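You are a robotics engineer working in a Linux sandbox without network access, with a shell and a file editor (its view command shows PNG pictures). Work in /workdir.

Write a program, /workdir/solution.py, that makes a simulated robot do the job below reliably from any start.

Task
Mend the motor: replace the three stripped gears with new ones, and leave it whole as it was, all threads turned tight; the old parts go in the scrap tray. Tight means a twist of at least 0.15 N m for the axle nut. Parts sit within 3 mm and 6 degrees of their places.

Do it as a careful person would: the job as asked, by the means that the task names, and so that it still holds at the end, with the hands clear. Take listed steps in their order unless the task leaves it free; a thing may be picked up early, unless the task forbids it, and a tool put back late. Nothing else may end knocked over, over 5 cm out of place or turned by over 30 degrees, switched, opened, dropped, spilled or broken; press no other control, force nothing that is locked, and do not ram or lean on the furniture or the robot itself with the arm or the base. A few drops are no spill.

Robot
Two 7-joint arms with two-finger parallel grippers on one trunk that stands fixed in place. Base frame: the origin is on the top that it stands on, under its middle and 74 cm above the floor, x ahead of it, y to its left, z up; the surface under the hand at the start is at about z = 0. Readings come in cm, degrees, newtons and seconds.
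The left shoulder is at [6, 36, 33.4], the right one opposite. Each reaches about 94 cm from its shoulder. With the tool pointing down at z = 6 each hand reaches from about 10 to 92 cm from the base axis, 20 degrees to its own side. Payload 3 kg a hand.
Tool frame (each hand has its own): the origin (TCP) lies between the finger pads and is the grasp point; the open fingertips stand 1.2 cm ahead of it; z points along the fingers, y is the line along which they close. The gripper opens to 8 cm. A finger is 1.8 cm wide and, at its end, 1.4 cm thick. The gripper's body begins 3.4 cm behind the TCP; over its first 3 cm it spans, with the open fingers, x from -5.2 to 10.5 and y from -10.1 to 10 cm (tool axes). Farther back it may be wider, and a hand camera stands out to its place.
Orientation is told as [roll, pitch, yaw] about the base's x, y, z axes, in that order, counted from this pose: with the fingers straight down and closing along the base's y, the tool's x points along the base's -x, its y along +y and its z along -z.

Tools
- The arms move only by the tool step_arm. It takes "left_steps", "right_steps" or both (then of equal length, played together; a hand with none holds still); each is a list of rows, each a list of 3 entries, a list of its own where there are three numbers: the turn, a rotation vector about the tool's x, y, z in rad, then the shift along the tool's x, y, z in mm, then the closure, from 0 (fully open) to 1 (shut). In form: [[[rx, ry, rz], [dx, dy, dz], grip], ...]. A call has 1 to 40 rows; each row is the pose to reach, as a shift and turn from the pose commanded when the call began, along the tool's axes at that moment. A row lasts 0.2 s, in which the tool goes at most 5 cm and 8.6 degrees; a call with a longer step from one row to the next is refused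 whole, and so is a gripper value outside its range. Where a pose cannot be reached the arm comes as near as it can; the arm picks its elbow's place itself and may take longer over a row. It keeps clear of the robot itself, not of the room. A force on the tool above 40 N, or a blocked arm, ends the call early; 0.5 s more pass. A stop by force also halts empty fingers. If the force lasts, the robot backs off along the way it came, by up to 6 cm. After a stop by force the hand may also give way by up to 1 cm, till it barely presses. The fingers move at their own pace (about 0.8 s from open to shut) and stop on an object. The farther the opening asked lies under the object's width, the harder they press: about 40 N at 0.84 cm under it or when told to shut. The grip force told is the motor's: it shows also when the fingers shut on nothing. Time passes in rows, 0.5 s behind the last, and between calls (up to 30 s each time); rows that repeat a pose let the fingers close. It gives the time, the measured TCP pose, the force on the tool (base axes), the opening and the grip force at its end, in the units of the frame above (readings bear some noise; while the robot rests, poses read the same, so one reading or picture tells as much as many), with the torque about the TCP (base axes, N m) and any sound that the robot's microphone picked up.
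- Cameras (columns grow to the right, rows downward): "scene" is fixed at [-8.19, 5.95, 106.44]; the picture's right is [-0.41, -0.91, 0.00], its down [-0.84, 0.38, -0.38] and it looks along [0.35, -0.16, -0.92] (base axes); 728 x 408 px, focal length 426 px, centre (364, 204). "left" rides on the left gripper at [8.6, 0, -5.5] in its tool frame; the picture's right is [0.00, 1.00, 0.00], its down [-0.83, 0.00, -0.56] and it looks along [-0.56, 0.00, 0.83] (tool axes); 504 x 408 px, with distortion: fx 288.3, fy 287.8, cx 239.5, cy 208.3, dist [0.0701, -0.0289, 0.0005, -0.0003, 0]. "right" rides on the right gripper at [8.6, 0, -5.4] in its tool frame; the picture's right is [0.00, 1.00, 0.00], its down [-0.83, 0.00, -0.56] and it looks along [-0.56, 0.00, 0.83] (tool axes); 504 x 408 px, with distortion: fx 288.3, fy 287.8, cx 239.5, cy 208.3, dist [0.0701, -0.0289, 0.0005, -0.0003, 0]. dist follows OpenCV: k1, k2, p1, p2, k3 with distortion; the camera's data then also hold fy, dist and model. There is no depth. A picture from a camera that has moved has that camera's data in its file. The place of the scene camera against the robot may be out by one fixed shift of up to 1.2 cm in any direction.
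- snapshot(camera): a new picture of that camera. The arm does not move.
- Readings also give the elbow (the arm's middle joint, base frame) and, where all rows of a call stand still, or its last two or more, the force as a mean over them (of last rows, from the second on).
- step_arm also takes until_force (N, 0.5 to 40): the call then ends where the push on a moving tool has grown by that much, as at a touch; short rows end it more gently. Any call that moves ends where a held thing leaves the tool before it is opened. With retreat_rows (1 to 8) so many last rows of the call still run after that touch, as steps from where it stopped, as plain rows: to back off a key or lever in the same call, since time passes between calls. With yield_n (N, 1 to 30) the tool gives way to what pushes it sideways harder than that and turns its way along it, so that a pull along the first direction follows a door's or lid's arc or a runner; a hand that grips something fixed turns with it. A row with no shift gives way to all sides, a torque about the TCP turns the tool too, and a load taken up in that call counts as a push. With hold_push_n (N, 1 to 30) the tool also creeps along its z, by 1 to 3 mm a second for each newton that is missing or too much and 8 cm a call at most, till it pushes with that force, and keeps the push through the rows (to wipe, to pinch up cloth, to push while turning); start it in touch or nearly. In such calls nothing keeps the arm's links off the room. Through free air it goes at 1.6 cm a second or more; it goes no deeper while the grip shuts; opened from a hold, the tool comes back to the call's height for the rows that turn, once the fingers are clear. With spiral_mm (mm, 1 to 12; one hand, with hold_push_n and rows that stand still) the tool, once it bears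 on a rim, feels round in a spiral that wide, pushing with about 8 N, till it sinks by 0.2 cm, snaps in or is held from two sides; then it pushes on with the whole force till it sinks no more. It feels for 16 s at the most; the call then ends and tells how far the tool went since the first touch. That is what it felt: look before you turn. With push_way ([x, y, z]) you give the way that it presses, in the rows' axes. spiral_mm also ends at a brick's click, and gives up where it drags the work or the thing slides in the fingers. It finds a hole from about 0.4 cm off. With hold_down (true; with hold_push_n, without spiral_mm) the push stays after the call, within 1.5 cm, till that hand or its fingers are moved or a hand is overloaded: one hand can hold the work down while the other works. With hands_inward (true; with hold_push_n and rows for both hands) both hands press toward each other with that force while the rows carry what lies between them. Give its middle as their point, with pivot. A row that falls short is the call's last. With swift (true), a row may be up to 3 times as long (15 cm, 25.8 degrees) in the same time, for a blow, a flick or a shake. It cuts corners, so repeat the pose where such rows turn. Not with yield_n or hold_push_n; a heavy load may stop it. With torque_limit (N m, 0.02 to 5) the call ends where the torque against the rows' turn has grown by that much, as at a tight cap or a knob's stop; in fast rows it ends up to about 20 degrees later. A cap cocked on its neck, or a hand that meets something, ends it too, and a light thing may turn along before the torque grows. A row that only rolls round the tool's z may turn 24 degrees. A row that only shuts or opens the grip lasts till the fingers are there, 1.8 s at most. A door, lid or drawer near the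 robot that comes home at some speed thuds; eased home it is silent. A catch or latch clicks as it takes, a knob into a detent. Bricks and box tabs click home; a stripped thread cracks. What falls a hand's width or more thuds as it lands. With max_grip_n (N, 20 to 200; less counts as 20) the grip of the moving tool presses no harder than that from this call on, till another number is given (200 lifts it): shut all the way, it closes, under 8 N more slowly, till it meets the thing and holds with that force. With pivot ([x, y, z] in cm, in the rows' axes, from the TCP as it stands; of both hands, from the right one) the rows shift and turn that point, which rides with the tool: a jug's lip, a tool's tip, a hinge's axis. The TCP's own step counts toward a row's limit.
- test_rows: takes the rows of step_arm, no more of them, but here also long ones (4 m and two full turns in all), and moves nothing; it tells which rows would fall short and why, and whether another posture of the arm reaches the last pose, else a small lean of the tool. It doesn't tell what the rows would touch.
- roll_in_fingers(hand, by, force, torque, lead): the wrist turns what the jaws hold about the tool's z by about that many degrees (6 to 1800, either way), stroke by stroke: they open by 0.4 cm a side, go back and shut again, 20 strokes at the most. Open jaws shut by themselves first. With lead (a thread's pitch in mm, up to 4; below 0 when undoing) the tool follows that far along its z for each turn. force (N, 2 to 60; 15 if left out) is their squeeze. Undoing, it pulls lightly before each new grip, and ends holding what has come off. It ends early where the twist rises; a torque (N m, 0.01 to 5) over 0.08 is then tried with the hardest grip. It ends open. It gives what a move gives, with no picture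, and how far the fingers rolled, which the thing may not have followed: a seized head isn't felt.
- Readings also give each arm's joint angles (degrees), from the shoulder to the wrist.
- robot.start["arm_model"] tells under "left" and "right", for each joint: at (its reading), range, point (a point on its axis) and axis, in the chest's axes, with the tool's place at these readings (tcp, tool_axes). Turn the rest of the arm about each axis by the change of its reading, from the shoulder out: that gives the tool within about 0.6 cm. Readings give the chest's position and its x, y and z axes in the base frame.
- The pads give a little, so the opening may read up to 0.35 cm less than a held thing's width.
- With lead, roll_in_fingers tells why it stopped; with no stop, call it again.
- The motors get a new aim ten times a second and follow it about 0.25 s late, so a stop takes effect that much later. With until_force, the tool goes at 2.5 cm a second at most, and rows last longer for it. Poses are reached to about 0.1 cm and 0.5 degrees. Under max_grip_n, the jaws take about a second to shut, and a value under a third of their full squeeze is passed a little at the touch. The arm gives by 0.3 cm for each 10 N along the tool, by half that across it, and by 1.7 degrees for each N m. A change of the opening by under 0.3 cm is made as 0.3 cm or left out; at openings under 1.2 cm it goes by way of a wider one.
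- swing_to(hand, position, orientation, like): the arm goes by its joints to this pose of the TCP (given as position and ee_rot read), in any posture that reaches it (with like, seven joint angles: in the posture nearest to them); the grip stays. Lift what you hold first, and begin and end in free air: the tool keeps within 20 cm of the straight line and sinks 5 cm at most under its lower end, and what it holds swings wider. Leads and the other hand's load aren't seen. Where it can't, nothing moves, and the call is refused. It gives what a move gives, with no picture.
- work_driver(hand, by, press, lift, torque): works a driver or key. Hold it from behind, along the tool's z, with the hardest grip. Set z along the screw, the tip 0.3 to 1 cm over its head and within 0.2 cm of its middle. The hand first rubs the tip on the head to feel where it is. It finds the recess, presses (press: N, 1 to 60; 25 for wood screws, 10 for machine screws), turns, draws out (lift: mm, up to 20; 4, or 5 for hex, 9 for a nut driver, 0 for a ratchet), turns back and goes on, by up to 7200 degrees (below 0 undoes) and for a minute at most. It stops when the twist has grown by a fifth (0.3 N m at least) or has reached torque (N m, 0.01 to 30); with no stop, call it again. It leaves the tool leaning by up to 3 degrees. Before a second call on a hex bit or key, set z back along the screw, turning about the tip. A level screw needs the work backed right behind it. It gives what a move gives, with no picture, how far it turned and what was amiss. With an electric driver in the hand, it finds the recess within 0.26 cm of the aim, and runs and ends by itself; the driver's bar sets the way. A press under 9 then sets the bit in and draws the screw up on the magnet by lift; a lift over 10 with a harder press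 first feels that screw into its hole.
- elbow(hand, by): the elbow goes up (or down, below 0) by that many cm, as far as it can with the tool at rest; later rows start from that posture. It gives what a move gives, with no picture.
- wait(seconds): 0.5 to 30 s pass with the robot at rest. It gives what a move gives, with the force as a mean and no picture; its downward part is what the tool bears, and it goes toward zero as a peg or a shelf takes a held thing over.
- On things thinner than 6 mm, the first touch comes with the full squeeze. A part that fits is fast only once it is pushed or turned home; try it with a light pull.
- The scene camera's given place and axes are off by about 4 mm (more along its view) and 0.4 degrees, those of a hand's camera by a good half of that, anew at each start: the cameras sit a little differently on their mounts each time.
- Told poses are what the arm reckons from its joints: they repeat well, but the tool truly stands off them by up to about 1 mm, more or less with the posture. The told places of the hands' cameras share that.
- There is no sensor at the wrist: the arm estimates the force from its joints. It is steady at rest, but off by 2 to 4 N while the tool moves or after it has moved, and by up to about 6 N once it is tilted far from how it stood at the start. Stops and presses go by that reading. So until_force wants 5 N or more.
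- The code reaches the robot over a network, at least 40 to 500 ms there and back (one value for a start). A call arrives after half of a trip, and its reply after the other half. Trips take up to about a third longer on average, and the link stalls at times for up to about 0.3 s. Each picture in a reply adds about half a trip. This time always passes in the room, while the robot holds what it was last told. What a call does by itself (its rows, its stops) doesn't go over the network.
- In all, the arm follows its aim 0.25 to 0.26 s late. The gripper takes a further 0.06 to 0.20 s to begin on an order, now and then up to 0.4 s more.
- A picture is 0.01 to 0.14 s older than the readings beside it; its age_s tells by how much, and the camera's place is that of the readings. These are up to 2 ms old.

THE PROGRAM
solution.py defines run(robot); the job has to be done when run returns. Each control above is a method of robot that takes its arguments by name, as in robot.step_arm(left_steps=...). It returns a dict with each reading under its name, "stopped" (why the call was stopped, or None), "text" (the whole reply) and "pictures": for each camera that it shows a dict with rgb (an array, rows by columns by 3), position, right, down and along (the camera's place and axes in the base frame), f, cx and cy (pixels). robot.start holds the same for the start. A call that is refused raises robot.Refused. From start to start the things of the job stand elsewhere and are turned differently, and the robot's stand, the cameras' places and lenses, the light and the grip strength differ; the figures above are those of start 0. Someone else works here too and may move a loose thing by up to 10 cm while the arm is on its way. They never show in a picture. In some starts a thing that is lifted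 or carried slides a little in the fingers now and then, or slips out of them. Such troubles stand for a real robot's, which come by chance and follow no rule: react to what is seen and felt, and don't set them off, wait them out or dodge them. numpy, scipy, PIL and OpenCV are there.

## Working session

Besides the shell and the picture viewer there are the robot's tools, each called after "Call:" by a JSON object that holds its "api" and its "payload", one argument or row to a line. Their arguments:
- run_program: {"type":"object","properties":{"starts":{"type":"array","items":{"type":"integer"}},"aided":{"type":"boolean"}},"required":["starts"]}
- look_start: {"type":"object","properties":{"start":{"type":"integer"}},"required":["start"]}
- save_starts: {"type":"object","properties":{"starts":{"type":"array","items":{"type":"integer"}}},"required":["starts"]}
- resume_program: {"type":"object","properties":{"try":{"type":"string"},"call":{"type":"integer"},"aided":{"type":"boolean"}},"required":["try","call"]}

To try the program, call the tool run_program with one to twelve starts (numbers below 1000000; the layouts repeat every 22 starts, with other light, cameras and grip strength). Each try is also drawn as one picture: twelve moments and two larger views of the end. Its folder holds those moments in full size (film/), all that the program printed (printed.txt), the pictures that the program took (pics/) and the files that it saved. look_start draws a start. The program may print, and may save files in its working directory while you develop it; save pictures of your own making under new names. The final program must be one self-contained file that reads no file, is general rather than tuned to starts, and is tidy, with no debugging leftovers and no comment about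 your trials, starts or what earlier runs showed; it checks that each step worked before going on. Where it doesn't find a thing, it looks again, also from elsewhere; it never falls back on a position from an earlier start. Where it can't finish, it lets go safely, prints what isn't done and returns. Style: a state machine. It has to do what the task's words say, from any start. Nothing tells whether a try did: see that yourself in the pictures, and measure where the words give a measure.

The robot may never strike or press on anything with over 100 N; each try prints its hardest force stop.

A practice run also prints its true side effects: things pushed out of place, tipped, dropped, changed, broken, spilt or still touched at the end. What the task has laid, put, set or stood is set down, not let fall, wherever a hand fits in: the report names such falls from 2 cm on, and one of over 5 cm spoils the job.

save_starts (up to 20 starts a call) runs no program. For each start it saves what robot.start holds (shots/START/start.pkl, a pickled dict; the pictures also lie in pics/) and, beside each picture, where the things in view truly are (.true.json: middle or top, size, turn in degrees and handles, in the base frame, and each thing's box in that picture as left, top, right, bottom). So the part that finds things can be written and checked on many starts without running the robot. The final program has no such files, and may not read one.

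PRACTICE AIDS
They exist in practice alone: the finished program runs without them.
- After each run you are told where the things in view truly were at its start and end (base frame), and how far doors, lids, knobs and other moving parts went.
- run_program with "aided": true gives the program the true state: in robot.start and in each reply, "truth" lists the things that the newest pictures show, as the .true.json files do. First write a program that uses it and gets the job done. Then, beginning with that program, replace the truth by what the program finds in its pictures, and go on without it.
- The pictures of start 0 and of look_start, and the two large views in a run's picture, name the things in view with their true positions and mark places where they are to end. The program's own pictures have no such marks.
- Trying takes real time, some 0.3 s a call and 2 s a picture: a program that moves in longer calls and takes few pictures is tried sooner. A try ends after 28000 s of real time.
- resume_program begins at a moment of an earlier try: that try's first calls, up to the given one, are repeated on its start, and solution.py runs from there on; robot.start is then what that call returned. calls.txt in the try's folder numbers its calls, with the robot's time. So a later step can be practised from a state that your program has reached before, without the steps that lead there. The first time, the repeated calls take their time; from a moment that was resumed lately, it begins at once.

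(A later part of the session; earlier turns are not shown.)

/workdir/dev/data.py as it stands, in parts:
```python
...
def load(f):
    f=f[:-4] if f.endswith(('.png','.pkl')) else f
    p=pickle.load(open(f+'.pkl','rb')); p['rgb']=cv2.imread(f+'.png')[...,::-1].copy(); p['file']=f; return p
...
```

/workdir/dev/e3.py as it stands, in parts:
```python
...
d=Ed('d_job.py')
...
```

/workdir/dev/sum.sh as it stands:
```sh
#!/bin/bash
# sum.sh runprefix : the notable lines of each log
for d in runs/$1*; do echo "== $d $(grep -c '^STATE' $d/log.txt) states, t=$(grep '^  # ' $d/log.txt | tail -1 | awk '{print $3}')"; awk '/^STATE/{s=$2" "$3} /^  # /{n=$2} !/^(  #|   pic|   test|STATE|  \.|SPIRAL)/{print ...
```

Call:
{"api": "run_program", "payload": {
  "starts": [170,171,174,190,191,192,195,201,207,210,208,193],
  "aided": true
}}

```text
start 170: the program ran to its end; ended at 994 s after 355 calls; force stops 0; side effects: none; picture: runs/033_start170/film.png
truly, at the start (base frame, cm): planet gear middle [23.4, -20.8, 2.9], turned -97.0 degrees; planet gear middle [22.4, -28.2, 2.9], turned -66.0 degrees; planet gear middle [21.5, -35.7, 2.9], turned -35.0 degrees; hub shell middle [15.0, -8.0, 9.0], turned -90.0 degrees; axle spacer middle [15.0, -8.0, 13.6], turned -90.0 degrees; axle nut middle [15.0, -8.0, 14.9], turned -90.0 degrees; hub motor leaflet middle [45.3, -7.8, 13.3], turned -86.0 degrees; green lead middle [30.3, -57.5, 0.3]; yellow lead middle [38.2, -57.6, 0.3]; blue lead middle [22.6, -57.6, 0.3]; white lead middle [45.9, -56.0, 0.3]; green plug middle [32.3, -67.1, 0.6], turned 0.0 degrees; green plug middle [28.3, -67.1, 0.6], turned 0.0 degrees; yellow plug middle [36.1, -67.1, 0.6], turned 0.0 degrees; blue plug middle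 [24.5, -67.1, 0.6], turned 0.0 degrees; yellow plug middle [40.1, -67.1, 0.6], turned 0.0 degrees
truly, at the end (base frame, cm): hub shell middle [15.0, -8.0, 9.0], turned -90.0 degrees; axle spacer middle [15.0, -8.0, 13.6], turned -178.0 degrees; axle nut middle [15.0, -8.0, 14.9], turned -51.0 degrees; stripped gear middle [24.4, 9.9, 1.0], turned -75.0 degrees; stripped gear middle [21.8, 16.6, 1.0], turned -45.0 degrees; stripped gear middle [19.5, 23.4, 1.0], turned -65.0 degrees; mot scrap top [21.7, 16.3, 0.4], turned -70.0 degrees; scrap tray middle [21.7, 16.3, 1.5], turned -70.0 degrees; hub motor core middle [15.0, -8.0, 8.0], turned -90.0 degrees; hub motor leaflet middle [45.3, -7.8, 13.3], turned -86.0 degrees; gear board middle [22.4, -28.2, 1.5], turned -97.0 degrees
SPIRAL new gear [-0.   -0.02 -0.06 -0.09 -0.01 -0.04]
CAUGHT hub shell [ 0.03  0.01  0.68  0.11 -0.08 -0.06]
The motor is mended.
real seconds 1410

start 171: the program ran to its end; ended at 844 s after 327 calls; force stops 0; side effects: none; picture: runs/033_start171/film.png
truly, at the start (base frame, cm): planet gear middle [22.8, -24.4, 2.9], turned -84.0 degrees; planet gear middle [23.6, -31.8, 2.9], turned -53.0 degrees; planet gear middle [24.4, -39.3, 2.9], turned -22.0 degrees; hub shell middle [15.0, -8.0, 9.0], turned -90.0 degrees; axle nut middle [15.0, -8.0, 14.9], turned -90.0 degrees; mot scrap top [18.6, 15.3, 0.4], turned -96.0 degrees; hub motor leaflet middle [45.2, -6.9, 13.3], turned -87.0 degrees; yellow lead middle [38.2, -57.6, 0.3]; white lead middle [45.9, -56.0, 0.3]; green lead middle [30.3, -57.5, 0.3]; white plug middle [43.9, -65.6, 0.6], turned 0.0 degrees; yellow plug middle [40.1, -67.1, 0.6], turned 0.0 degrees; yellow plug middle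 [36.1, -67.1, 0.6], turned 0.0 degrees; green plug middle [32.3, -67.1, 0.6], turned 0.0 degrees; white plug middle [47.9, -65.6, 0.6], turned 0.0 degrees; blue lead middle [22.6, -57.6, 0.3]
truly, at the end (base frame, cm): hub shell middle [15.0, -8.0, 9.0], turned -90.0 degrees; axle nut middle [15.0, -8.0, 14.9], turned -50.0 degrees; stripped gear middle [17.9, 8.5, 1.0], turned -90.0 degrees; stripped gear middle [18.4, 17.9, 1.0], turned -30.0 degrees; stripped gear middle [21.2, 12.6, 1.0], turned 10.0 degrees; mot scrap top [18.6, 15.3, 0.4], turned -96.0 degrees; scrap tray middle [18.6, 15.3, 1.5], turned -96.0 degrees; hub motor core middle [15.0, -8.0, 8.0], turned -90.0 degrees; hub motor leaflet middle [45.2, -6.9, 13.3], turned -87.0 degrees
SPIRAL new gear [ 0.05  0.05 -0.16 -0.11  0.09 -0.  ]
SPIRAL spacer [ 0.03 -0.03 -0.06  0.2   0.3  -0.1 ]
The motor is mended.
real seconds 1184

start 174: the program ran to its end; ended at 936 s after 350 calls; force stops 0; side effects: none; picture: runs/033_start174/film.png
truly, at the start (base frame, cm): planet gear middle [22.2, -13.9, 2.9], turned -98.0 degrees; planet gear middle [21.3, -21.3, 2.9], turned -67.0 degrees; planet gear middle [20.3, -28.8, 2.9], turned -36.0 degrees; hub shell middle [15.0, 2.0, 9.0], turned -90.0 degrees; axle nut middle [15.0, 2.0, 14.9], turned -90.0 degrees; mot scrap top [24.0, 25.9, 0.4], turned -94.0 degrees; hub motor leaflet middle [42.8, 4.1, 13.3], turned -90.0 degrees; scrap tray middle [24.0, 25.9, 1.5], turned -94.0 degrees
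truly, at the end (base frame, cm): hub shell middle [15.0, 2.0, 9.0], turned -90.0 degrees; axle nut middle [15.0, 2.0, 14.9], turned 74.0 degrees; stripped gear middle [25.3, 23.0, 1.0], turned 0.0 degrees; stripped gear middle [23.8, 18.7, 1.0], turned -90.0 degrees; stripped gear middle [24.0, 28.4, 1.0], turned -65.0 degrees; mot scrap top [24.0, 25.9, 0.4], turned -94.0 degrees; scrap tray middle [24.0, 25.9, 1.5], turned -94.0 degrees; hub motor core middle [15.0, 2.0, 8.0], turned -90.0 degrees; hub motor leaflet middle [42.9, 4.1, 13.3], turned -90.0 degrees; yellow t-shirt middle [33.1, 54.1, 3.5], its own corners (two of the hem, then the upper outer ends) [[27.1, 51.7, 0.1], [32.2, 56.4, 0.1], [43.9, 53.1, 0.1], [35.6, 50.2, 0.1]], the middle of its top edge [34.7, 51.9, 7.6], 17% lying open; gear board middle [21.3, -21.3, 1.5], turned -98.0 degrees
SPIRAL new gear [ 0.01 -0.05 -0.05 -0.09  0.18  0.08]
SPIRAL new gear [-0.04 -0.03 -0.1  -0.2   0.19  0.15]
The motor is mended.
real seconds 1293

start 190: the program ran to its end; ended at 464 s after 396 calls; force stops 0; side effects: none; picture: runs/033_start190/film.png
truly, at the start (base frame, cm): planet gear middle [26.3, -21.5, 2.9], turned -103.0 degrees; planet gear middle [24.6, -28.8, 2.9], turned -72.0 degrees; planet gear middle [22.9, -36.1, 2.9], turned -41.0 degrees; hub shell middle [15.0, -8.0, 9.0], turned -90.0 degrees; axle nut middle [15.0, -8.0, 14.9], turned -90.0 degrees; mot scrap top [22.8, 16.9, 0.4], turned -92.0 degrees; hub motor leaflet middle [43.8, -4.6, 13.3], turned -89.0 degrees; yellow lead middle [38.2, -57.6, 0.3]; green lead middle [30.3, -57.5, 0.3]; white lead middle [45.9, -56.0, 0.3]; gear board middle [24.6, -28.8, 1.5], turned -103.0 degrees
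truly, at the end (base frame, cm): planet gear middle [26.3, -21.5, 2.9], turned -103.0 degrees; planet gear middle [24.6, -28.8, 2.9], turned -72.0 degrees; planet gear middle [22.9, -36.1, 2.9], turned -41.0 degrees; retaining plate middle [51.8, 43.3, 0.7], turned -20.0 degrees; hub shell middle [48.1, 30.1, 4.0], turned -23.0 degrees; axle spacer middle [60.1, 34.1, 0.7], turned 40.0 degrees; axle nut middle [60.1, 46.0, 0.6], turned -1.0 degrees; stripped gear middle [11.6, -8.0, 8.9], turned 180.0 degrees; stripped gear middle [16.7, -10.9, 8.9], turned -60.0 degrees; stripped gear middle [16.7, -5.1, 8.9], turned 60.0 degrees; mot scrap top [22.8, 16.9, 0.4], turned -92.0 degrees; yellow t-shirt middle [33.1, 44.1, 3.5], its own corners (two of the hem, then the upper outer ends) [[27.1, 41.7, 0.1], [32.2, 46.4, 0.1], [43.9, 43.1, 0.1], [35.5, 40.3, 0.1]], the middle of its top edge [34.7, 41.9, 7.6], 17% lying open
reach_into_motor: no way leads there
reach_into_motor: no way leads there
Not done: scrap stripped gear, scrap stripped gear, scrap stripped gear, fit new gear, fit new gear, fit new gear, fit retaining plate, fit 
real seconds 831

start 191: the program ran to its end; ended at 802 s after 525 calls; force stops 1, the hardest at 40 N; side effects: none; picture: runs/033_start191/film.png
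truly, at the start (base frame, cm): planet gear middle [23.2, -14.5, 2.9], turned -88.0 degrees; planet gear middle [23.5, -22.0, 2.9], turned -57.0 degrees; planet gear middle [23.7, -29.5, 2.9], turned -26.0 degrees; hub shell middle [15.0, 2.0, 9.0], turned -90.0 degrees; axle nut middle [15.0, 2.0, 14.9], turned -90.0 degrees; mot scrap top [23.5, 27.6, 0.4], turned -98.0 degrees; hub motor leaflet middle [44.0, 3.9, 13.3], turned -87.0 degrees
truly, at the end (base frame, cm): hub shell middle [15.0, 2.0, 9.0], turned -90.0 degrees; axle spacer middle [61.9, 44.0, 0.7], turned -23.0 degrees; axle nut middle [53.9, 43.9, 0.6], turned -141.0 degrees; stripped gear middle [24.4, 24.3, 1.0], turned 0.0 degrees; yellow t-shirt middle [33.1, 54.1, 3.5], its own corners (two of the hem, then the upper outer ends) [[27.1, 51.7, 0.1], [32.2, 56.4, 0.1], [43.9, 53.1, 0.1], [35.6, 50.2, 0.1]], the middle of its top edge [34.7, 51.9, 7.6], 17% lying open
fit: no way leads there
fit: no way leads there
Not done: fit spacer, fit axle nut
real seconds 1217

start 192: the program ran to its end; ended at 963 s after 349 calls; force stops 0; side effects: none; picture: runs/033_start192/film.png
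truly, at the start (base frame, cm): planet gear middle [23.4, -20.8, 2.9], turned -97.0 degrees; planet gear middle [22.4, -28.2, 2.9], turned -66.0 degrees; planet gear middle [21.5, -35.7, 2.9], turned -35.0 degrees; hub shell middle [15.0, -8.0, 9.0], turned -90.0 degrees; axle spacer middle [15.0, -8.0, 13.6], turned -90.0 degrees; axle nut middle [15.0, -8.0, 14.9], turned -90.0 degrees; mot scrap top [21.7, 16.3, 0.4], turned -70.0 degrees; hub motor leaflet middle [45.3, -7.8, 13.3], turned -86.0 degrees; green lead middle [30.3, -57.5, 0.3]; yellow lead middle [38.2, -57.6, 0.3]; blue lead middle [22.6, -57.6, 0.3]; white lead middle [45.9, -56.0, 0.3]; green plug middle [32.3, -67.1, 0.6], turned 0.0 degrees; yellow plug middle [36.1, -67.1, 0.6], turned 0.0 degrees; green plug middle [28.3, -67.1, 0.6], turned 0.0 degrees; yellow plug middle [40.1, -67.1, 0.6], turned 0.0 degrees
truly, at the end (base frame, cm): hub shell middle [15.0, -8.0, 9.0], turned -90.0 degrees; axle spacer middle [15.0, -8.0, 13.6], turned -35.0 degrees; axle nut middle [15.0, -8.0, 14.9], turned -49.0 degrees; stripped gear middle [24.1, 9.8, 1.0], turned -74.0 degrees; stripped gear middle [20.9, 13.5, 1.0], turned -15.0 degrees; stripped gear middle [21.1, 18.8, 1.0], turned -80.0 degrees; mot scrap top [21.7, 16.3, 0.4], turned -70.0 degrees; scrap tray middle [21.7, 16.3, 1.5], turned -70.0 degrees; hub motor core middle [15.0, -8.0, 8.0], turned -90.0 degrees; hub motor leaflet middle [45.3, -7.8, 13.3], turned -86.0 degrees; gear board middle [22.4, -28.3, 1.5], turned -97.0 degrees; yellow t-shirt middle [33.1, 44.1, 3.5], its own corners (two of the hem, then the upper outer ends) [[27.1, 41.7, 0.1], [32.2, 46.4, 0.1], [43.9, 43.1, 0.1], [35.5, 40.3, 0.1]], the middle of its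 top edge [34.7, 41.9, 7.6], 17% lying open
SPIRAL new gear [-0.04 -0.01 -0.23 -0.38 -0.01  0.02]
SPIRAL new gear [ 0.02  0.05 -0.16 -0.1  -0.11  0.12]
The motor is mended.
real seconds 1292

start 195: the program ran to its end; ended at 1071 s after 415 calls; force stops 0; side effects: none; picture: runs/033_start195/film.png
truly, at the start (base frame, cm): planet gear middle [25.0, -22.9, 2.9], turned -88.0 degrees; planet gear middle [25.2, -30.4, 2.9], turned -57.0 degrees; planet gear middle [25.5, -37.9, 2.9], turned -26.0 degrees; hub shell middle [15.0, -8.0, 9.0], turned -90.0 degrees; axle nut middle [15.0, -8.0, 14.9], turned -90.0 degrees; mot scrap top [19.4, 16.0, 0.4], turned -109.0 degrees; hub motor leaflet middle [45.3, -7.0, 13.3], turned -96.0 degrees; gear board middle [25.2, -30.4, 1.5], turned -88.0 degrees; green lead middle [30.3, -57.5, 0.3]; yellow lead middle [38.2, -57.6, 0.3]; blue lead middle [22.6, -57.6, 0.3]
truly, at the end (base frame, cm): hub shell middle [15.0, -8.0, 9.0], turned -90.0 degrees; stripped gear middle [19.8, 13.3, 1.0], turned -15.0 degrees; stripped gear middle [17.1, 9.5, 1.0], turned -105.0 degrees; stripped gear middle [19.9, 18.6, 1.0], turned -65.0 degrees; mot scrap top [19.4, 16.0, 0.4], turned -109.0 degrees; scrap tray middle [19.4, 16.0, 1.5], turned -109.0 degrees; hub motor core middle [15.0, -8.0, 8.0], turned -90.0 degrees; hub motor leaflet middle [45.3, -7.0, 13.3], turned -96.0 degrees; gear board middle [25.2, -30.4, 1.5], turned -88.0 degrees
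FOUND [ 55.02  46.99   1.29 124.67 -53.07  22.22]
FOUND [ 54.78  44.44   0.     0.     0.   140.7 ]
The motor is mended.
real seconds 1424

start 201: the program ran to its end; ended at 894 s after 363 calls; force stops 0; side effects: none; picture: runs/033_start201/film.png
truly, at the start (base frame, cm): planet gear middle [21.3, -15.4, 2.9], turned -92.0 degrees; planet gear middle [21.0, -22.9, 2.9], turned -61.0 degrees; planet gear middle [20.8, -30.3, 2.9], turned -30.0 degrees; hub shell middle [15.0, 2.0, 9.0], turned -90.0 degrees; axle spacer middle [15.0, 2.0, 13.6], turned -90.0 degrees; axle nut middle [15.0, 2.0, 14.9], turned -90.0 degrees; hub motor leaflet middle [44.1, 2.6, 13.3], turned -75.0 degrees
truly, at the end (base frame, cm): hub shell middle [15.0, 2.0, 9.0], turned -90.0 degrees; axle spacer middle [15.0, 2.0, 13.6], turned -49.0 degrees; axle nut middle [15.0, 2.0, 14.9], turned -48.0 degrees; stripped gear middle [19.3, 22.3, 1.0], turned -90.0 degrees; stripped gear middle [23.7, 30.7, 1.0], turned 0.0 degrees; stripped gear middle [21.1, 26.2, 1.0], turned 25.0 degrees; mot scrap top [19.9, 27.4, 0.4], turned -97.0 degrees; scrap tray middle [19.9, 27.4, 1.5], turned -97.0 degrees; hub motor core middle [15.0, 2.0, 8.0], turned -90.0 degrees; hub motor leaflet middle [44.1, 2.6, 13.3], turned -75.0 degrees; yellow t-shirt middle [33.1, 54.1, 3.5], its own corners (two of the hem, then the upper outer ends) [[27.1, 51.7, 0.1], [32.2, 56.4, 0.1], [43.9, 53.1, 0.1], [35.6, 50.2, 0.1]], the middle of its top edge [34.7, 51.9, 7.6], 17% lying open
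grasp: the fingers do not get down to the part
FOUND [ 27.95 -12.11   0.     0.     0.    10.4 ]
The motor is mended.
real seconds 1276

start 207: the program ran to its end; ended at 1273 s after 394 calls; force stops 6, the hardest at 44 N; side effects: none; picture: runs/033_start207/film.png
truly, at the start (base frame, cm): planet gear middle [22.9, -20.7, 2.9], turned -93.0 degrees; planet gear middle [22.5, -28.2, 2.9], turned -62.0 degrees; planet gear middle [22.1, -35.7, 2.9], turned -31.0 degrees; hub shell middle [15.0, -8.0, 9.0], turned -90.0 degrees; axle spacer middle [15.0, -8.0, 13.6], turned -90.0 degrees; axle nut middle [15.0, -8.0, 14.9], turned -90.0 degrees; hub motor leaflet middle [43.0, -7.0, 13.3], turned -88.0 degrees
truly, at the end (base frame, cm): hub shell middle [15.0, -8.0, 9.0], turned -90.0 degrees; stripped gear middle [23.3, 13.1, 1.0], turned 0.0 degrees; stripped gear middle [21.3, 8.8, 1.0], turned -106.0 degrees; stripped gear middle [22.7, 18.4, 1.0], turned -80.0 degrees; mot scrap top [22.4, 16.1, 0.4], turned -98.0 degrees; scrap tray middle [22.4, 16.1, 1.5], turned -98.0 degrees; hub motor core middle [15.0, -8.0, 8.0], turned -90.0 degrees; hub motor leaflet middle [43.0, -7.0, 13.3], turned -88.0 degrees; gear board middle [22.5, -28.2, 1.5], turned -93.0 degrees
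SPIRAL new gear [ 0.07  0.06 -0.1   0.1  -0.01 -0.19]
screw_on: the nut does not come tight
The motor is mended.
real seconds 1629

start 210: the program ran to its end; ended at 1060 s after 393 calls; force stops 0; side effects: none; picture: runs/033_start210/film.png
truly, at the start (base frame, cm): planet gear middle [25.3, -13.2, 2.9], turned -115.0 degrees; planet gear middle [22.1, -20.0, 2.9], turned -84.0 degrees; planet gear middle [18.9, -26.7, 2.9], turned -53.0 degrees; hub shell middle [15.0, 2.0, 9.0], turned -90.0 degrees; axle nut middle [15.0, 2.0, 14.9], turned -90.0 degrees; mot scrap top [22.1, 25.6, 0.4], turned -116.0 degrees; hub motor leaflet middle [45.1, 2.6, 13.3], turned -93.0 degrees; scrap tray middle [22.1, 25.6, 1.5], turned -116.0 degrees
truly, at the end (base frame, cm): hub shell middle [15.0, 2.0, 9.0], turned -90.0 degrees; axle nut middle [15.0, 2.0, 14.9], turned 70.0 degrees; stripped gear middle [22.0, 22.8, 1.0], turned -30.0 degrees; stripped gear middle [27.0, 27.9, 1.0], turned -29.0 degrees; stripped gear middle [21.7, 30.5, 1.0], turned -5.0 degrees; mot scrap top [22.1, 25.6, 0.4], turned -116.0 degrees; scrap tray middle [22.1, 25.6, 1.5], turned -116.0 degrees; hub motor core middle [15.0, 2.0, 8.0], turned -90.0 degrees; hub motor leaflet middle [45.1, 2.6, 13.3], turned -93.0 degrees; gear board middle [22.1, -19.9, 1.5], turned -115.0 degrees; yellow t-shirt middle [33.1, 54.1, 3.5], its own corners (two of the hem, then the upper outer ends) [[27.1, 51.7, 0.1], [32.2, 56.4, 0.1], [43.9, 53.1, 0.1], [35.6, 50.2, 0.1]], the middle of its top edge [34.7, 51.9, 7.6], 17% lying open
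grasp: the part has left the fingers
FOUND [59.13 34.63  0.28 11.43  0.92 36.45]
The motor is mended.
real seconds 1435

start 208: the program ran to its end; ended at 911 s after 402 calls; force stops 0; side effects: none; picture: runs/033_start208/film.png
truly, at the start (base frame, cm): planet gear middle [20.5, -3.2, 2.9], turned -80.0 degrees; planet gear middle [21.8, -10.6, 2.9], turned -49.0 degrees; planet gear middle [23.2, -18.0, 2.9], turned -18.0 degrees; hub shell middle [15.0, 12.0, 9.0], turned -90.0 degrees; axle nut middle [15.0, 12.0, 14.9], turned -90.0 degrees; mot scrap top [25.0, 32.9, 0.4], turned -92.0 degrees; hub motor leaflet middle [43.3, 12.2, 13.3], turned -90.0 degrees; yellow t-shirt middle [33.1, 64.1, 3.5], its own corners (two of the hem, then the upper outer ends) [[27.1, 61.7, 0.1], [32.2, 66.4, 0.1], [43.9, 63.1, 0.1], [35.5, 60.3, 0.1]], the middle of its top edge [34.7, 61.9, 7.6], 17% lying open
truly, at the end (base frame, cm): planet gear middle [11.6, 12.0, 8.9], turned -7.0 degrees; planet gear middle [16.7, 9.1, 8.9], turned 153.0 degrees; planet gear middle [16.7, 14.9, 8.9], turned 6.0 degrees; hub shell middle [15.0, 12.0, 9.0], turned -90.0 degrees; axle spacer middle [15.0, 12.0, 13.6], turned -109.0 degrees; axle nut middle [15.0, 12.0, 14.9], turned 71.0 degrees; stripped gear middle [27.1, 35.2, 1.0], turned -165.0 degrees; stripped gear middle [24.9, 30.5, 1.0], turned 20.0 degrees; stripped gear middle [24.7, 30.3, 2.2], turned 30.0 degrees; mot scrap top [25.0, 32.9, 0.4], turned -92.0 degrees; scrap tray middle [25.0, 32.9, 1.5], turned -92.0 degrees; hub motor leaflet middle [43.3, 12.2, 13.3], turned -90.0 degrees; hub motor core middle [15.0, 12.0, 8.0], turned -90.0 degrees; yellow t-shirt middle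 [33.1, 64.1, 3.5], its own corners (two of the hem, then the upper outer ends) [[27.1, 61.7, 0.1], [32.2, 66.4, 0.1], [43.9, 63.1, 0.1], [35.5, 60.3, 0.1]], the middle of its top edge [34.7, 61.9, 7.6], 17% lying open
SPIRAL new gear [-0.11 -0.02 -0.2  -0.02 -0.11  0.1 ]
SPIRAL new gear [ 0.06 -0.07 -0.2   0.11 -0.01 -0.02]
The motor is mended.
real seconds 1339

start 193: the program ran to its end; ended at 827 s after 323 calls; force stops 0; side effects: none; picture: runs/033_start193/film.png
truly, at the start (base frame, cm): planet gear middle [22.8, -24.4, 2.9], turned -84.0 degrees; hub shell middle [15.0, -8.0, 9.0], turned -90.0 degrees; axle nut middle [15.0, -8.0, 14.9], turned -90.0 degrees; mot scrap top [18.6, 15.3, 0.4], turned -96.0 degrees; hub motor leaflet middle [45.2, -6.9, 13.3], turned -87.0 degrees; yellow lead middle [38.2, -57.6, 0.3]; white lead middle [45.9, -56.0, 0.3]; green lead middle [30.3, -57.5, 0.3]; white plug middle [43.9, -65.6, 0.6], turned 0.0 degrees; yellow plug middle [40.1, -67.1, 0.6], turned 0.0 degrees; yellow plug middle [36.1, -67.1, 0.6], turned 0.0 degrees; white plug middle [47.9, -65.6, 0.6], turned 0.0 degrees; green plug middle [32.3, -67.1, 0.6], turned 0.0 degrees; gear board middle [23.6, -31.8, 1.5], turned -84.0 degrees
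truly, at the end (base frame, cm): hub shell middle [15.0, -8.0, 9.0], turned -90.0 degrees; axle nut middle [15.0, -8.0, 14.9], turned -108.0 degrees; stripped gear middle [17.7, 7.9, 1.0], turned -89.0 degrees; stripped gear middle [18.6, 17.0, 1.0], turned -30.0 degrees; stripped gear middle [14.4, 12.9, 1.0], turned -5.0 degrees; mot scrap top [18.6, 15.3, 0.4], turned -96.0 degrees; hub motor core middle [15.0, -8.0, 8.0], turned -90.0 degrees; scrap tray middle [18.6, 15.3, 1.5], turned -96.0 degrees; hub motor leaflet middle [45.2, -6.9, 13.3], turned -87.0 degrees; gear board middle [23.6, -31.8, 1.5], turned -84.0 degrees
The motor is mended.
real seconds 1217
```

```bash
cd /workdir && dev/sum.sh 033 140 | uniq -f3 | grep -v "real seconds\|mended"
```

```text
== runs/033_start170 119 states, t=994.1
  [300 fit hub] CAUGHT hub shell [ 0.03  0.01  0.68  0.11 -0.08 -0.06]
== runs/033_start171 113 states, t=844.3
== runs/033_start174 119 states, t=936.3
== runs/033_start190 86 states, t=464.3
  [41 set_aside axle] set_aside: the part has left the fingers
  [52 search axle] FOUND [32.27 11.62  0.06  0.    0.   25.73]
  [137 reach_into_motor stripped] reach_into_motor: no way leads there
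  [396 withdraw stripped] Not done: scrap stripped gear, scrap stripped gear, scrap stripped gear, fit new gear, fit new gear, fit new gear,
== runs/033_start191 148 states, t=802.4
  [198 lift new] lift: the part has left the fingers
  [210 search new] FOUND [ 23.54 -22.08   2.35   0.     0.    10.54]
  [272 fit retaining] CAUGHT retaining plate [ 0.04  0.02  3.26 -0.01  0.28 -0.45]
  [307 grasp spacer] grasp: the part has left the fingers
  [319 search spacer] FOUND [  59.69   48.77    0.      0.      0.   -107.99]
  [333 fit spacer] fit: a pose is out of reach
  [335 fit spacer] fit: no way leads there
  [525 withdraw spacer] Not done: fit spacer, fit axle nut
== runs/033_start192 119 states, t=963.0
== runs/033_start193 113 states, t=827.3
== runs/033_start195 130 states, t=1070.8
  [308 lift axle] lift: the part has left the fingers
  [334 search axle] FOUND [ 26.87   0.35   1.26 108.78   0.71 -90.91]
  [360 search axle] FOUND [ 55.02  46.99   1.29 124.67 -53.07  22.22]
  [386 search axle] FOUND [ 54.78  44.44   0.     0.     0.   140.7 ]
== runs/033_start201 123 states, t=893.7
  [323 grasp axle] grasp: the fingers do not get down to the part
  [334 search axle] FOUND [ 27.95 -12.11   0.     0.     0.    10.4 ]
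== runs/033_start207 131 states, t=1272.4
  [228 set_aside new] set_aside: stopped in row 2 (left hand): the arm was blocked (forearm on something outside); the commanded pose is now
  [363 screw_on axle] screw_on: the nut does not come tight
== runs/033_start208 113 states, t=910.8
== runs/033_start210 129 states, t=1059.6
  [306 grasp spacer] grasp: the part has left the fingers
  [321 search spacer] FOUND [59.13 34.63  0.28 11.43  0.92 36.45]
```

```bash
cd /workdir && awk '/^  # /{n=$2} n>=118 && n<=142' runs/033_start190/log.txt | cut -c1-210; echo; awk '/^  # /{n=$2} n>=319 && n<=340' runs/033_start191/log.txt | cut -c1-250
```

```text
  # 120 392.9 r597   [15.51,-8.02,20.24] [0.2,30.5,-45.2] [-2.3,-0.5,-0.7] 3.78 [131.6,19.3,-61.8,123.9,28.1,79.2,8.2]  
  # 121 395.8 r599   [15.07,-8.04,19.23] [-0.7,40.2,-1.1] [1.4,1.1,1.5] 3.78 [130.3,14.9,-66.2,133.5,51.2,73.6,31.3]  
STATE grasp retaining plate
  # 122 397.2 r600   [15.12,-8.01,13.66] [0.1,39.9,-0.6] [0.7,0.5,0.8] 3.78 [123.8,25.2,-59.0,132.6,59.5,74.0,24.1]  
  # 123 399.4 r602  {'until_force': 7} [15.07,-8.03,11.6] [0.1,39.8,-0.1] [-1.4,0.9,1.1] 3.78 [122.4,28.9,-57.0,132.2,62.9,74.1,21.8]  
  # 125 400.4 r603   [15.05,-8.01,11.6] [0.1,39.9,-0.1] [-2.2,1.6,1.5] 2.83 [122.4,28.8,-57.0,132.3,62.9,74.1,21.8]  
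STATE lift retaining plate
  # 126 402.0 r605   [15.02,-8.02,14.07] [0.2,39.9,-0.1] [-0.8,2.0,-1.5] 2.83 [124.5,24.5,-59.6,132.9,59.2,73.9,24.8]  
  # 127 403.4 r607   [15.06,-8.02,19.38] [0.2,39.8,-0.1] [-0.5,0.8,-1.7] 2.83 [131.3,14.8,-67.0,133.5,50.8,73.5,32.4]  
STATE carry retaining plate
   pic s023_carry_retaining (call 128)
  . HELD [  1.21  -0.01  -1.59  35.98 -18.55 -66.45] [  1.23  -0.01  -1.58  35.89 -18.75 -66.17]
STATE set_aside retaining plate
  # 130 409.1 r615   [42.04,33.1,22.32] [0.3,40.2,54.0] [1.7,-0.7,1.2] 2.83 [72.0,-32.7,-80.1,144.0,-0.4,68.3,55.4]  
  # 131 412.1 r618   [52.1,44.0,8.08] [0.0,39.6,69.7] [2.1,-1.3,-0.5] 2.83 [102.3,-46.7,-122.7,125.3,-10.9,55.5,57.7]  
   pic s024_set_aside_retaining (call 132)
  . HELD [  1.23  -0.01  -1.58  35.89 -18.75 -66.17] [  1.22   0.03  -1.59  35.93 -18.66 -66.3 ]
  # 133 413.4 r620   [52.14,44.02,5.32] [0.1,39.9,69.7] [1.9,-0.7,0.5] 2.83 [104.8,-49.8,-126.0,124.1,-12.8,53.6,57.5]  
  # 134 415.6 r623  {'until_force': 7} [52.14,44.06,3.05] [0.1,39.8,69.7] [0.9,0.6,-1.4] 2.83 [106.7,-52.3,-128.6,123.1,-14.4,51.9,57.4]  
  # 135 418.6 r627  {'until_force': 6} [52.09,44.01,2.02] [0.1,39.9,70.2] [1.6,0.4,1.3] 2.83 [107.3,-53.5,-129.6,122.8,-15.0,50.8,57.5] STOP stopped in row 12 (left hand): touch 
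  # 136 420.1 r628   [52.1,44.01,2.01] [0.1,39.9,70.2] [1.8,0.4,1.0] 3.74 [107.3,-53.5,-129.6,122.8,-15.0,50.7,57.5]  
  # 137 421.7 r629   [52.1,43.98,8.01] [0.1,39.8,70.2] [0.1,0.1,0.2] 3.74 [101.9,-47.2,-122.4,125.4,-11.2,55.4,58.3]  
   pic s025_set_aside_retaining (call 138)
STATE move_done retaining plate
STATE next_move stripped gear
STATE reach_into_motor stripped gear
   test: left hand would fall short: row 7 (row 7: the arm would meet the robot's body; short by 5.2 cm and 0.0 degrees; another posture of the arm reaches the
   test: left hand would fall short: row 7 (row 7: the arm would meet the robot's body; short by 5.2 cm and 0.0 degrees; another posture of the arm reaches the
   test: left hand would fall short: row 7 (row 7: the arm would meet the robot's body; short by 5.2 cm and 0.0 degrees; another posture of the arm reaches the
   test: left hand would fall short: row 7 (row 7: the arm would meet the robot's body; short by 5.2 cm and 0.0 degrees; another posture of the arm reaches the
   test: left hand would fall short: row 7 (row 7: the arm would meet the robot's body; short by 5.2 cm and 0.0 degrees; another posture of the arm reaches the
   test: left hand would fall short: row 7 (row 7: the arm would meet the robot's body; short by 5.2 cm and 0.0 degrees; another posture of the arm reaches the
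   test: left hand would fall short: row 7 (row 7: the arm would meet the robot's body; short by 5.2 cm and 0.0 degrees; another posture of the arm reaches the
   test: left hand would fall short: row 7 (row 7: the arm would meet the robot's body; short by 5.2 cm and 0.0 degrees; another posture of the arm reaches the
   test: left hand would fall short: row 7 (row 7: the arm would meet the robot's body; short by 5.2 cm and 0.0 degrees; another posture of the arm reaches the
   test: left hand would fall short: row 7 (row 7: the arm would meet the robot's body; short by 5.2 cm and 0.0 degrees; another posture of the arm reaches the
   test: left hand would fall short: row 7 (row 7: the arm would meet the robot's body; short by 5.2 cm and 0.0 degrees; another posture of the arm reaches the
   test: left hand would fall short: row 7 (row 7: the arm would meet the robot's body; short by 5.2 cm and 0.0 degrees; another posture of the arm reaches the
   test: left hand would fall short: row 7 (row 7: the arm would meet the robot's body; short by 5.2 cm and 0.0 degrees; another posture of the arm reaches the
   test: left hand would fall short: row 7 (row 7: the arm would meet the robot's body; short by 5.2 cm and 0.0 degrees; another posture of the arm reaches the
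   test: left hand would fall short: row 7 (row 7: the arm would meet the robot's body; short by 5.2 cm and 0.0 degrees; another posture of the arm reaches the
reach_into_motor: no way leads there
STATE recover stripped gear
   pic s026_recover_stripped (call 154)

  # 319 717.8 r1066   [59.07,48.72,7.29] [0.0,0.0,0.0] [1.8,-0.8,1.7] 7.99 [40.7,41.8,-52.4,123.7,53.2,41.2,-48.5]  ['stops so far: 1, the hardest at 40 N']
   pic s058_search_spacer (call 320)
  . EXAMINE [59.66 48.74  0.65] 0.7407378720334961 [  59.69   48.76    0.      0.58   -0.35 -107.99]
FOUND [  59.69   48.77    0.      0.      0.   -107.99]
STATE reach_for_loose_part spacer
  # 322 724.3 r1075   [59.72,48.75,7.32] [0.0,0.1,-33.1] [0.4,-0.7,2.1] 3.58 [36.0,39.0,-47.6,123.0,47.6,38.9,-78.0]  ['stops so far: 1, the hardest at 40 N']
   pic s059_reach_for_loose_part_spacer (call 323)
STATE grasp spacer
  # 324 726.1 r1077   [59.74,48.72,3.54] [0.0,0.1,-33.0] [0.9,-0.9,1.6] 3.58 [32.5,43.4,-43.0,121.2,52.1,36.3,-80.7]  ['stops so far: 1, the hardest at 40 N']
  # 325 728.3 r1079  {'until_force': 7} [59.66,48.83,1.42] [0.2,-0.3,-33.0] [2.8,0.0,2.5] 3.58 [30.1,45.5,-40.0,120.3,54.7,34.1,-82.6]  ['stops so far: 1, the hardest at 40 N']
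  # 327 729.5 r1080   [59.66,48.79,1.42] [0.2,-0.3,-33.0] [2.7,0.0,2.4] 2.06 [30.1,45.5,-39.9,120.3,54.7,34.1,-82.6]  ['stops so far: 1, the hardest at 40 N']
STATE lift spacer
  # 328 731.1 r1081   [59.7,48.82,3.86] [0.2,-0.3,-33.0] [1.7,0.2,0.6] 2.06 [32.8,42.9,-43.4,121.6,52.6,36.1,-81.3]  ['stops so far: 1, the hardest at 40 N']
  # 329 732.1 r1082   [59.67,48.82,6.37] [0.2,-0.3,-33.0] [0.7,-0.5,1.4] 2.06 [35.0,39.8,-46.2,122.9,49.3,37.6,-79.2]  ['stops so far: 1, the hardest at 40 N']
STATE carry spacer
   pic s060_carry_spacer (call 330)
  . HELD [ 0.03 -0.   -1.42 -0.    0.36 33.  ] [ 0.06  0.04 -1.42 -0.01  0.36 33.  ]
STATE fit spacer
  # 332 738.1 r1093   [34.43,28.32,25.27] [0.1,-0.4,-76.6] [0.1,0.7,0.9] 2.06 [146.4,61.4,-128.7,165.5,46.9,70.9,-98.4]  ['stops so far: 1, the hardest at 40 N']
  # 333 740.8 r1096   [22.17,11.34,25.14] [-0.1,-0.2,-104.5] [1.4,-0.6,0.3] 2.06 [163.7,98.7,-115.7,161.4,68.3,106.5,-103.3]  ['left hand out of reach, approached as far as the arm can: row 10 (row 10: joint 1, 2 at its end (1 is at the shoulder); sh
fit: a pose is out of reach
STATE recover spacer
   pic s061_recover_spacer (call 334)
  # 335 742.0 r1098 elbow {'by': 15} [22.18,11.35,25.14] [-0.1,-0.1,-104.5] [1.3,-0.6,0.3] 2.06 [163.7,98.7,-115.7,161.4,68.3,106.4,-103.3]  ['left hand out of reach, approached as far as the arm can: row 1', 'stops so far: 1, the hardest at 40 N']
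STATE carry spacer
   pic s062_carry_spacer (call 336)
  . HELD [ 0.06  0.04 -1.42 -0.01  0.36 33.  ] [ 0.09  0.09 -1.42 -0.01  0.36 33.01]
STATE fit spacer
   test: left hand would fall short: row 2, 3, 4, 5 (row 2: joint 1, 2 at its end (1 is at the shoulder); short by 5.3 cm and 34.0 degrees; another posture of 
   test: left hand would fall short: row 2, 3, 4, 5 (row 2: the arm would meet the robot's body; short by 3.5 cm and 19.0 degrees; another posture of the arm r
   test: left hand would fall short: row 3, 4, 5 (row 3: the arm would meet the robot's body; short by 8.9 cm and 35.0 degrees; another posture of the arm reac
   test: left hand would fall short: row 2, 3, 4, 5 (row 2: joint 1, 2 at its end (1 is at the shoulder); short by 5.4 cm and 7.0 degrees; another posture of t
   test: left hand would fall short: row 2, 3, 4, 5 (row 2: the arm would meet the robot's body; short by 3.6 cm and 4.0 degrees; another posture of the arm re
   test: left hand would fall short: row 3, 4, 5 (row 3: the arm would meet the robot's body; short by 9.1 cm and 8.0 degrees; another posture of the arm reach
   test: left hand would fall short: row 2, 3, 4, 5 (row 2: joint 1, 2 at its end (1 is at the shoulder); short by 5.4 cm and 21.0 degrees; another posture of 
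   test: left hand would fall short: row 2, 3, 4, 5 (row 2: the arm would meet the robot's body; short by 3.5 cm and 12.0 degrees; another posture of the arm r
   test: left hand would fall short: row 3, 4, 5 (row 3: the arm would meet the robot's body; short by 9.0 cm and 21.0 degrees; another posture of the arm reac
   test: left hand would fall short: row 2, 3, 4, 5 (row 2: joint 1, 2 at its end (1 is at the shoulder); short by 5.5 cm and 7.0 degrees; another posture of t
   test: left hand would fall short: row 2, 3, 4, 5 (row 2: the arm would meet the robot's body; short by 3.9 cm and 4.0 degrees; another posture of the arm re
   test: left hand would fall short: row 3, 4, 5 (row 3: the arm would meet the robot's body; short by 9.1 cm and 7.0 degrees; another posture of the arm reach
fit: no way leads there
STATE recover spacer
   pic s063_recover_spacer (call 349)
```

```bash
cd /workdir/dev && cat > fk.py <<'E'
import pickle,numpy as np,re,glob,os
from scipy.spatial.transform import Rotation as Ro
st=pickle.load(open('/workdir/shots/0/start.pkl','rb')); M=st['arm_model']
def fk(name,q):
    m=M[name]; T=np.eye(4); pts=[]
    for j,a in zip(m['joints'] if 'joints' in m else m,q):
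        R=Ro.from_rotvec(np.array(j['axis'])*(a-j['at']),degrees=True).as_matrix(); p=np.array(j['point']); D=np.eye(4); D[:3,:3]=R; D[:3,3]=p-R@p
        pts.append(T[:3,:3]@p+T[:3,3]+[0,0,33.4]); T=T@D
    return np.array(pts),T[:3,:3]@np.array(m['tcp'])+T[:3,3]+[0,0,33.4]
def calls(run):
    state=''
    for l in open(f'/workdir/runs/{run}/log.txt'):
        if l.startswith('STATE'): state=' '.join(l.split()[1:3])
        if l.startswith('  # '):
            a=re.findall(r'\[([-\d.,]+)\]',l)
            if len(a)>=4: yield int(l.split()[1]),state,*[np.array(x.split(','),float) for x in (a[0],a[1],a[3])],l
if __name__=='__main__':
    np.set_printoptions(precision=1,suppress=True,linewidth=200)
    print(M['left'])
E
python fk.py
```

```text
{'at': [34.37, 0.21, 5.88, 113.04, 0.01, 66.79, 40.25], 'range': [[-164.0, 164.0], [-99.0, 99.0], [-164.0, 164.0], [6.0, 174.0], [-164.0, 164.0], [-33.0, 179.0], [-209.0, 119.0]], 'point': [[6.0, 36.0, 0.0], [6.0, 36.0, 0.0], [6.1, 35.93, 31.6], [12.39, 30.6, 31.57], [41.8, 5.7, 23.99], [41.8, 5.7, 23.99], [48.51, 0.01, 13.29]], 'axis': [[0.0, 0.0, -1.0], [0.5645, 0.8254, 0.0], [-0.0031, 0.0021, -1.0], [0.6462, 0.7632, -0.0004], [-0.7011, 0.5938, 0.3948], [0.6461, 0.7632, -0.0006], [0.001, -0.0001, 1.0]], 'slides': [False, False, False, False, False, False, False], 'tcp': [48.5, 0.01, 3.29], 'tool_axes': [[-1.0, 0.0, 0.001], [0.0, 1.0, 0.0001], [-0.001, 0.0001, -1.0]]}
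```

```bash
cd /workdir/dev && cat > fk.py <<'E'
import pickle,numpy as np,re,glob,os
from scipy.spatial.transform import Rotation as Ro
st=pickle.load(open('/workdir/shots/0/start.pkl','rb')); M=st['arm_model']
np.set_printoptions(precision=1,suppress=True,linewidth=200)
def fk(name,q):
    m=M[name]; T=np.eye(4); pts=[]
    for ax,at,p,a in zip(m['axis'],m['at'],m['point'],q):
        R=Ro.from_rotvec(np.array(ax)*(a-at),degrees=True).as_matrix(); p=np.array(p); D=np.eye(4); D[:3,:3]=R; D[:3,3]=p-R@p
        pts.append(T[:3,:3]@p+T[:3,3]+[0,0,33.4]); T=T@D
    return np.array(pts),T[:3,:3]@np.array(m['tcp'])+T[:3,3]+[0,0,33.4]
def swivel(name,q):
    p,_=fk(name,q); s,e,w=p[0],p[3],p[4]; u=(w-s)/np.linalg.norm(w-s); up=np.array([0,0,1.])-u[2]*u; up/=np.linalg.norm(up); left=np.cross(up,u)
    return np.degrees(np.arctan2((e-s)@left,(e-s)@up)),e
def calls(run):
    state=''
    for l in open(f'/workdir/runs/{run}/log.txt'):
        if l.startswith('STATE'): state=' '.join(l.split()[1:3])
        if l.startswith('  # '):
            a=re.findall(r'\[([-\d.,]+)\]',l)
            if len(a)>=4: yield int(l.split()[1]),state,*[np.array(x.split(','),float) for x in (a[0],a[1],a[3])],l
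if __name__=='__main__':
    import sys
    last=None
    for n,s,p,e,q,l in calls(sys.argv[1]):
        if int(sys.argv[2])<=n<=int(sys.argv[3]) and (last is None or np.linalg.norm(p-last[0])>8 or abs(e-last[1]).max()>20 or 'elbow' in l):
            sw,el=swivel('left',q); last=p,e; print(n,s[:22].ljust(22),p.round(),e.round(),q.round(),'sw',round(sw),'ELB' if 'elbow' in l else '')
E
python fk.py 033_start190 0 140
```

```text
1 find_motor axle        [ 37. -42.  45.] [0. 0. 0.] [ -8. -45.  -2. 141.  -2.  84. -10.] sw 3 
2 find_motor axle        [ 39. -41.  60.] [12.  0.  0.] [ 17. -36. -20. 111.   0. 104.   1.] sw 25 
3 find_motor axle        [38. -0. 40.] [  0.   0. -60.] [  9. -17.  36. 124.  11.  71. -20.] sw -12 
5 find_motor axle        [26. -0. 40.] [  -0.    0. -180.] [  36.  -28.   22.  135.   10.   72. -128.] sw -13 
8 survey axle            [28. -8. 40.] [  0.  -0. 180.] [  35.  -13.   26.  121.    6.   70. -122.] sw -7 
11 survey axle            [29. -8. 40.] [  0.  -0. -34.] [ 17. -16.  42. 121.  11.  71.  20.] sw -12 
12 survey axle            [29. -8. 40.] [-0.  0. -0.] [ 12. -16.  46. 120.  12.  71.  53.] sw -14 
15 survey axle            [39. 30. 40.] [-0.  0. -0.] [  3. -41.   6. 146.   4.  75.   6.] sw -6 
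18 survey axle            [15. -8. 23.] [  0.   0. -30.] [ 18. -15.  61. 143.  18.  46.  35.] sw -14 
21 survey axle            [15. -8. 23.] [  -0.    0. -175.] [  39.  -10.   40.  144.    8.   44. -103.] sw -6 
22 survey axle            [15. -8. 23.] [  0.  -0. 150.] [  43.   -9.   36.  144.    8.   44. -137.] sw -6 
25 survey axle            [15. -8. 19.] [   0.   -0. -120.] [ 29.  -5.  50. 146.   7.  37. -46.] sw -4 
32 unscrew axle           [15. -8. 16.] [-0. -1. 20.] [ 37.   1.  41. 147.  -2.  32. 101.] sw 0 
37 lift axle              [15. -8. 20.] [   0.    0. -118.] [ 48.  -6.  31. 146.   5.  39. -43.] sw -3 
38 lift axle              [15. -8. 20.] [   0.    0. -118.] [ 48.  -6.  31. 146.   5.  39. -43.] sw -3 ELB
41 set_aside axle         [25.  4. 26.] [ -0.  -0. -90.] [ 40. -27.  20. 156.  12.  50. -40.] sw -10 
48 search axle            [32. 12.  7.] [ 1. -0.  0.] [  9.   7.  30. 163. -19.  12.  57.] sw 3 
51 search axle            [30. 10.  7.] [   0.   23. -143.] [  8.   8.  40. 158. -68.  31. -32.] sw 5 
55 reach_for_loose_part a [30. 11.  8.] [  0. -14.  -9.] [ 24.   6.  10. 161. -84.   7. 108.] sw 1 
58 grasp axle             [32. 12.  4.] [  0. -19.  12.] [104.  27. -56. 164. -31. -10.  96.] sw -24 
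66 set_aside axle         [60. 46. 12.] [  0. -19. -30.] [ 100.  -42. -119.  132.  -56.   23.   -8.] sw 36 
70 set_aside axle         [60. 46.  3.] [ -0. -19. -30.] [ 113.  -50. -136.  126.  -69.   16.    0.] sw 34 
76 reach_into_motor space [22.  3. 19.] [   0.   -4. -104.] [112. -28. -55. 161. -34.  38. -16.] sw 23 
77 reach_into_motor space [15. -8. 19.] [   0.   -0. -120.] [141.  -8. -64. 146. -11.  38. -33.] sw 7 
86 set_aside spacer       [46. 21. 28.] [ -0.   0. -38.] [ 84. -35. -61. 143. -35.  61.   9.] sw 33 
87 set_aside spacer       [60. 34.  7.] [-0.  0. -2.] [ 130.  -39. -130.  125.  -50.   39.   33.] sw 29 
96 reach_into_motor hub   [20. -3. 28.] [  -0.    0. -107.] [121. -28. -49. 145. -25.  57. -17.] sw 23 
97 reach_into_motor hub   [15. -8. 19.] [   0.    0. -120.] [137.  -7. -59. 146. -10.  38. -34.] sw 6 
106 set_aside hub          [42. 26. 31.] [ -0.   0. -62.] [ 79. -56. -56. 148. -44.  77. -10.] sw 53 
107 set_aside hub          [48. 30. 14.] [ -0.  -0. -53.] [ 96. -44. -94. 147. -63.  51.  -2.] sw 44 
116 inspect_gearing retain [17. -8. 20.] [   0.    0. -180.] [161. -40. -85. 141. -51.  56. -68.] sw 41 
117 inspect_gearing retain [17. -8. 20.] [  0.   0. 180.] [161. -40. -84. 141. -51.  56. -68.] sw 41 
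120 reach_into_motor retai [16. -8. 20.] [  0.  30. -45.] [132.  19. -62. 124.  28.  79.   8.] sw -17 
121 reach_into_motor retai [15. -8. 19.] [-1. 40. -1.] [130.  15. -66. 134.  51.  74.  31.] sw -14 
130 set_aside retaining    [42. 33. 22.] [ 0. 40. 54.] [ 72. -33. -80. 144.  -0.  68.  55.] sw 33 
131 set_aside retaining    [52. 44.  8.] [ 0. 40. 70.] [ 102.  -47. -123.  125.  -11.   56.   58.] sw 38 
```

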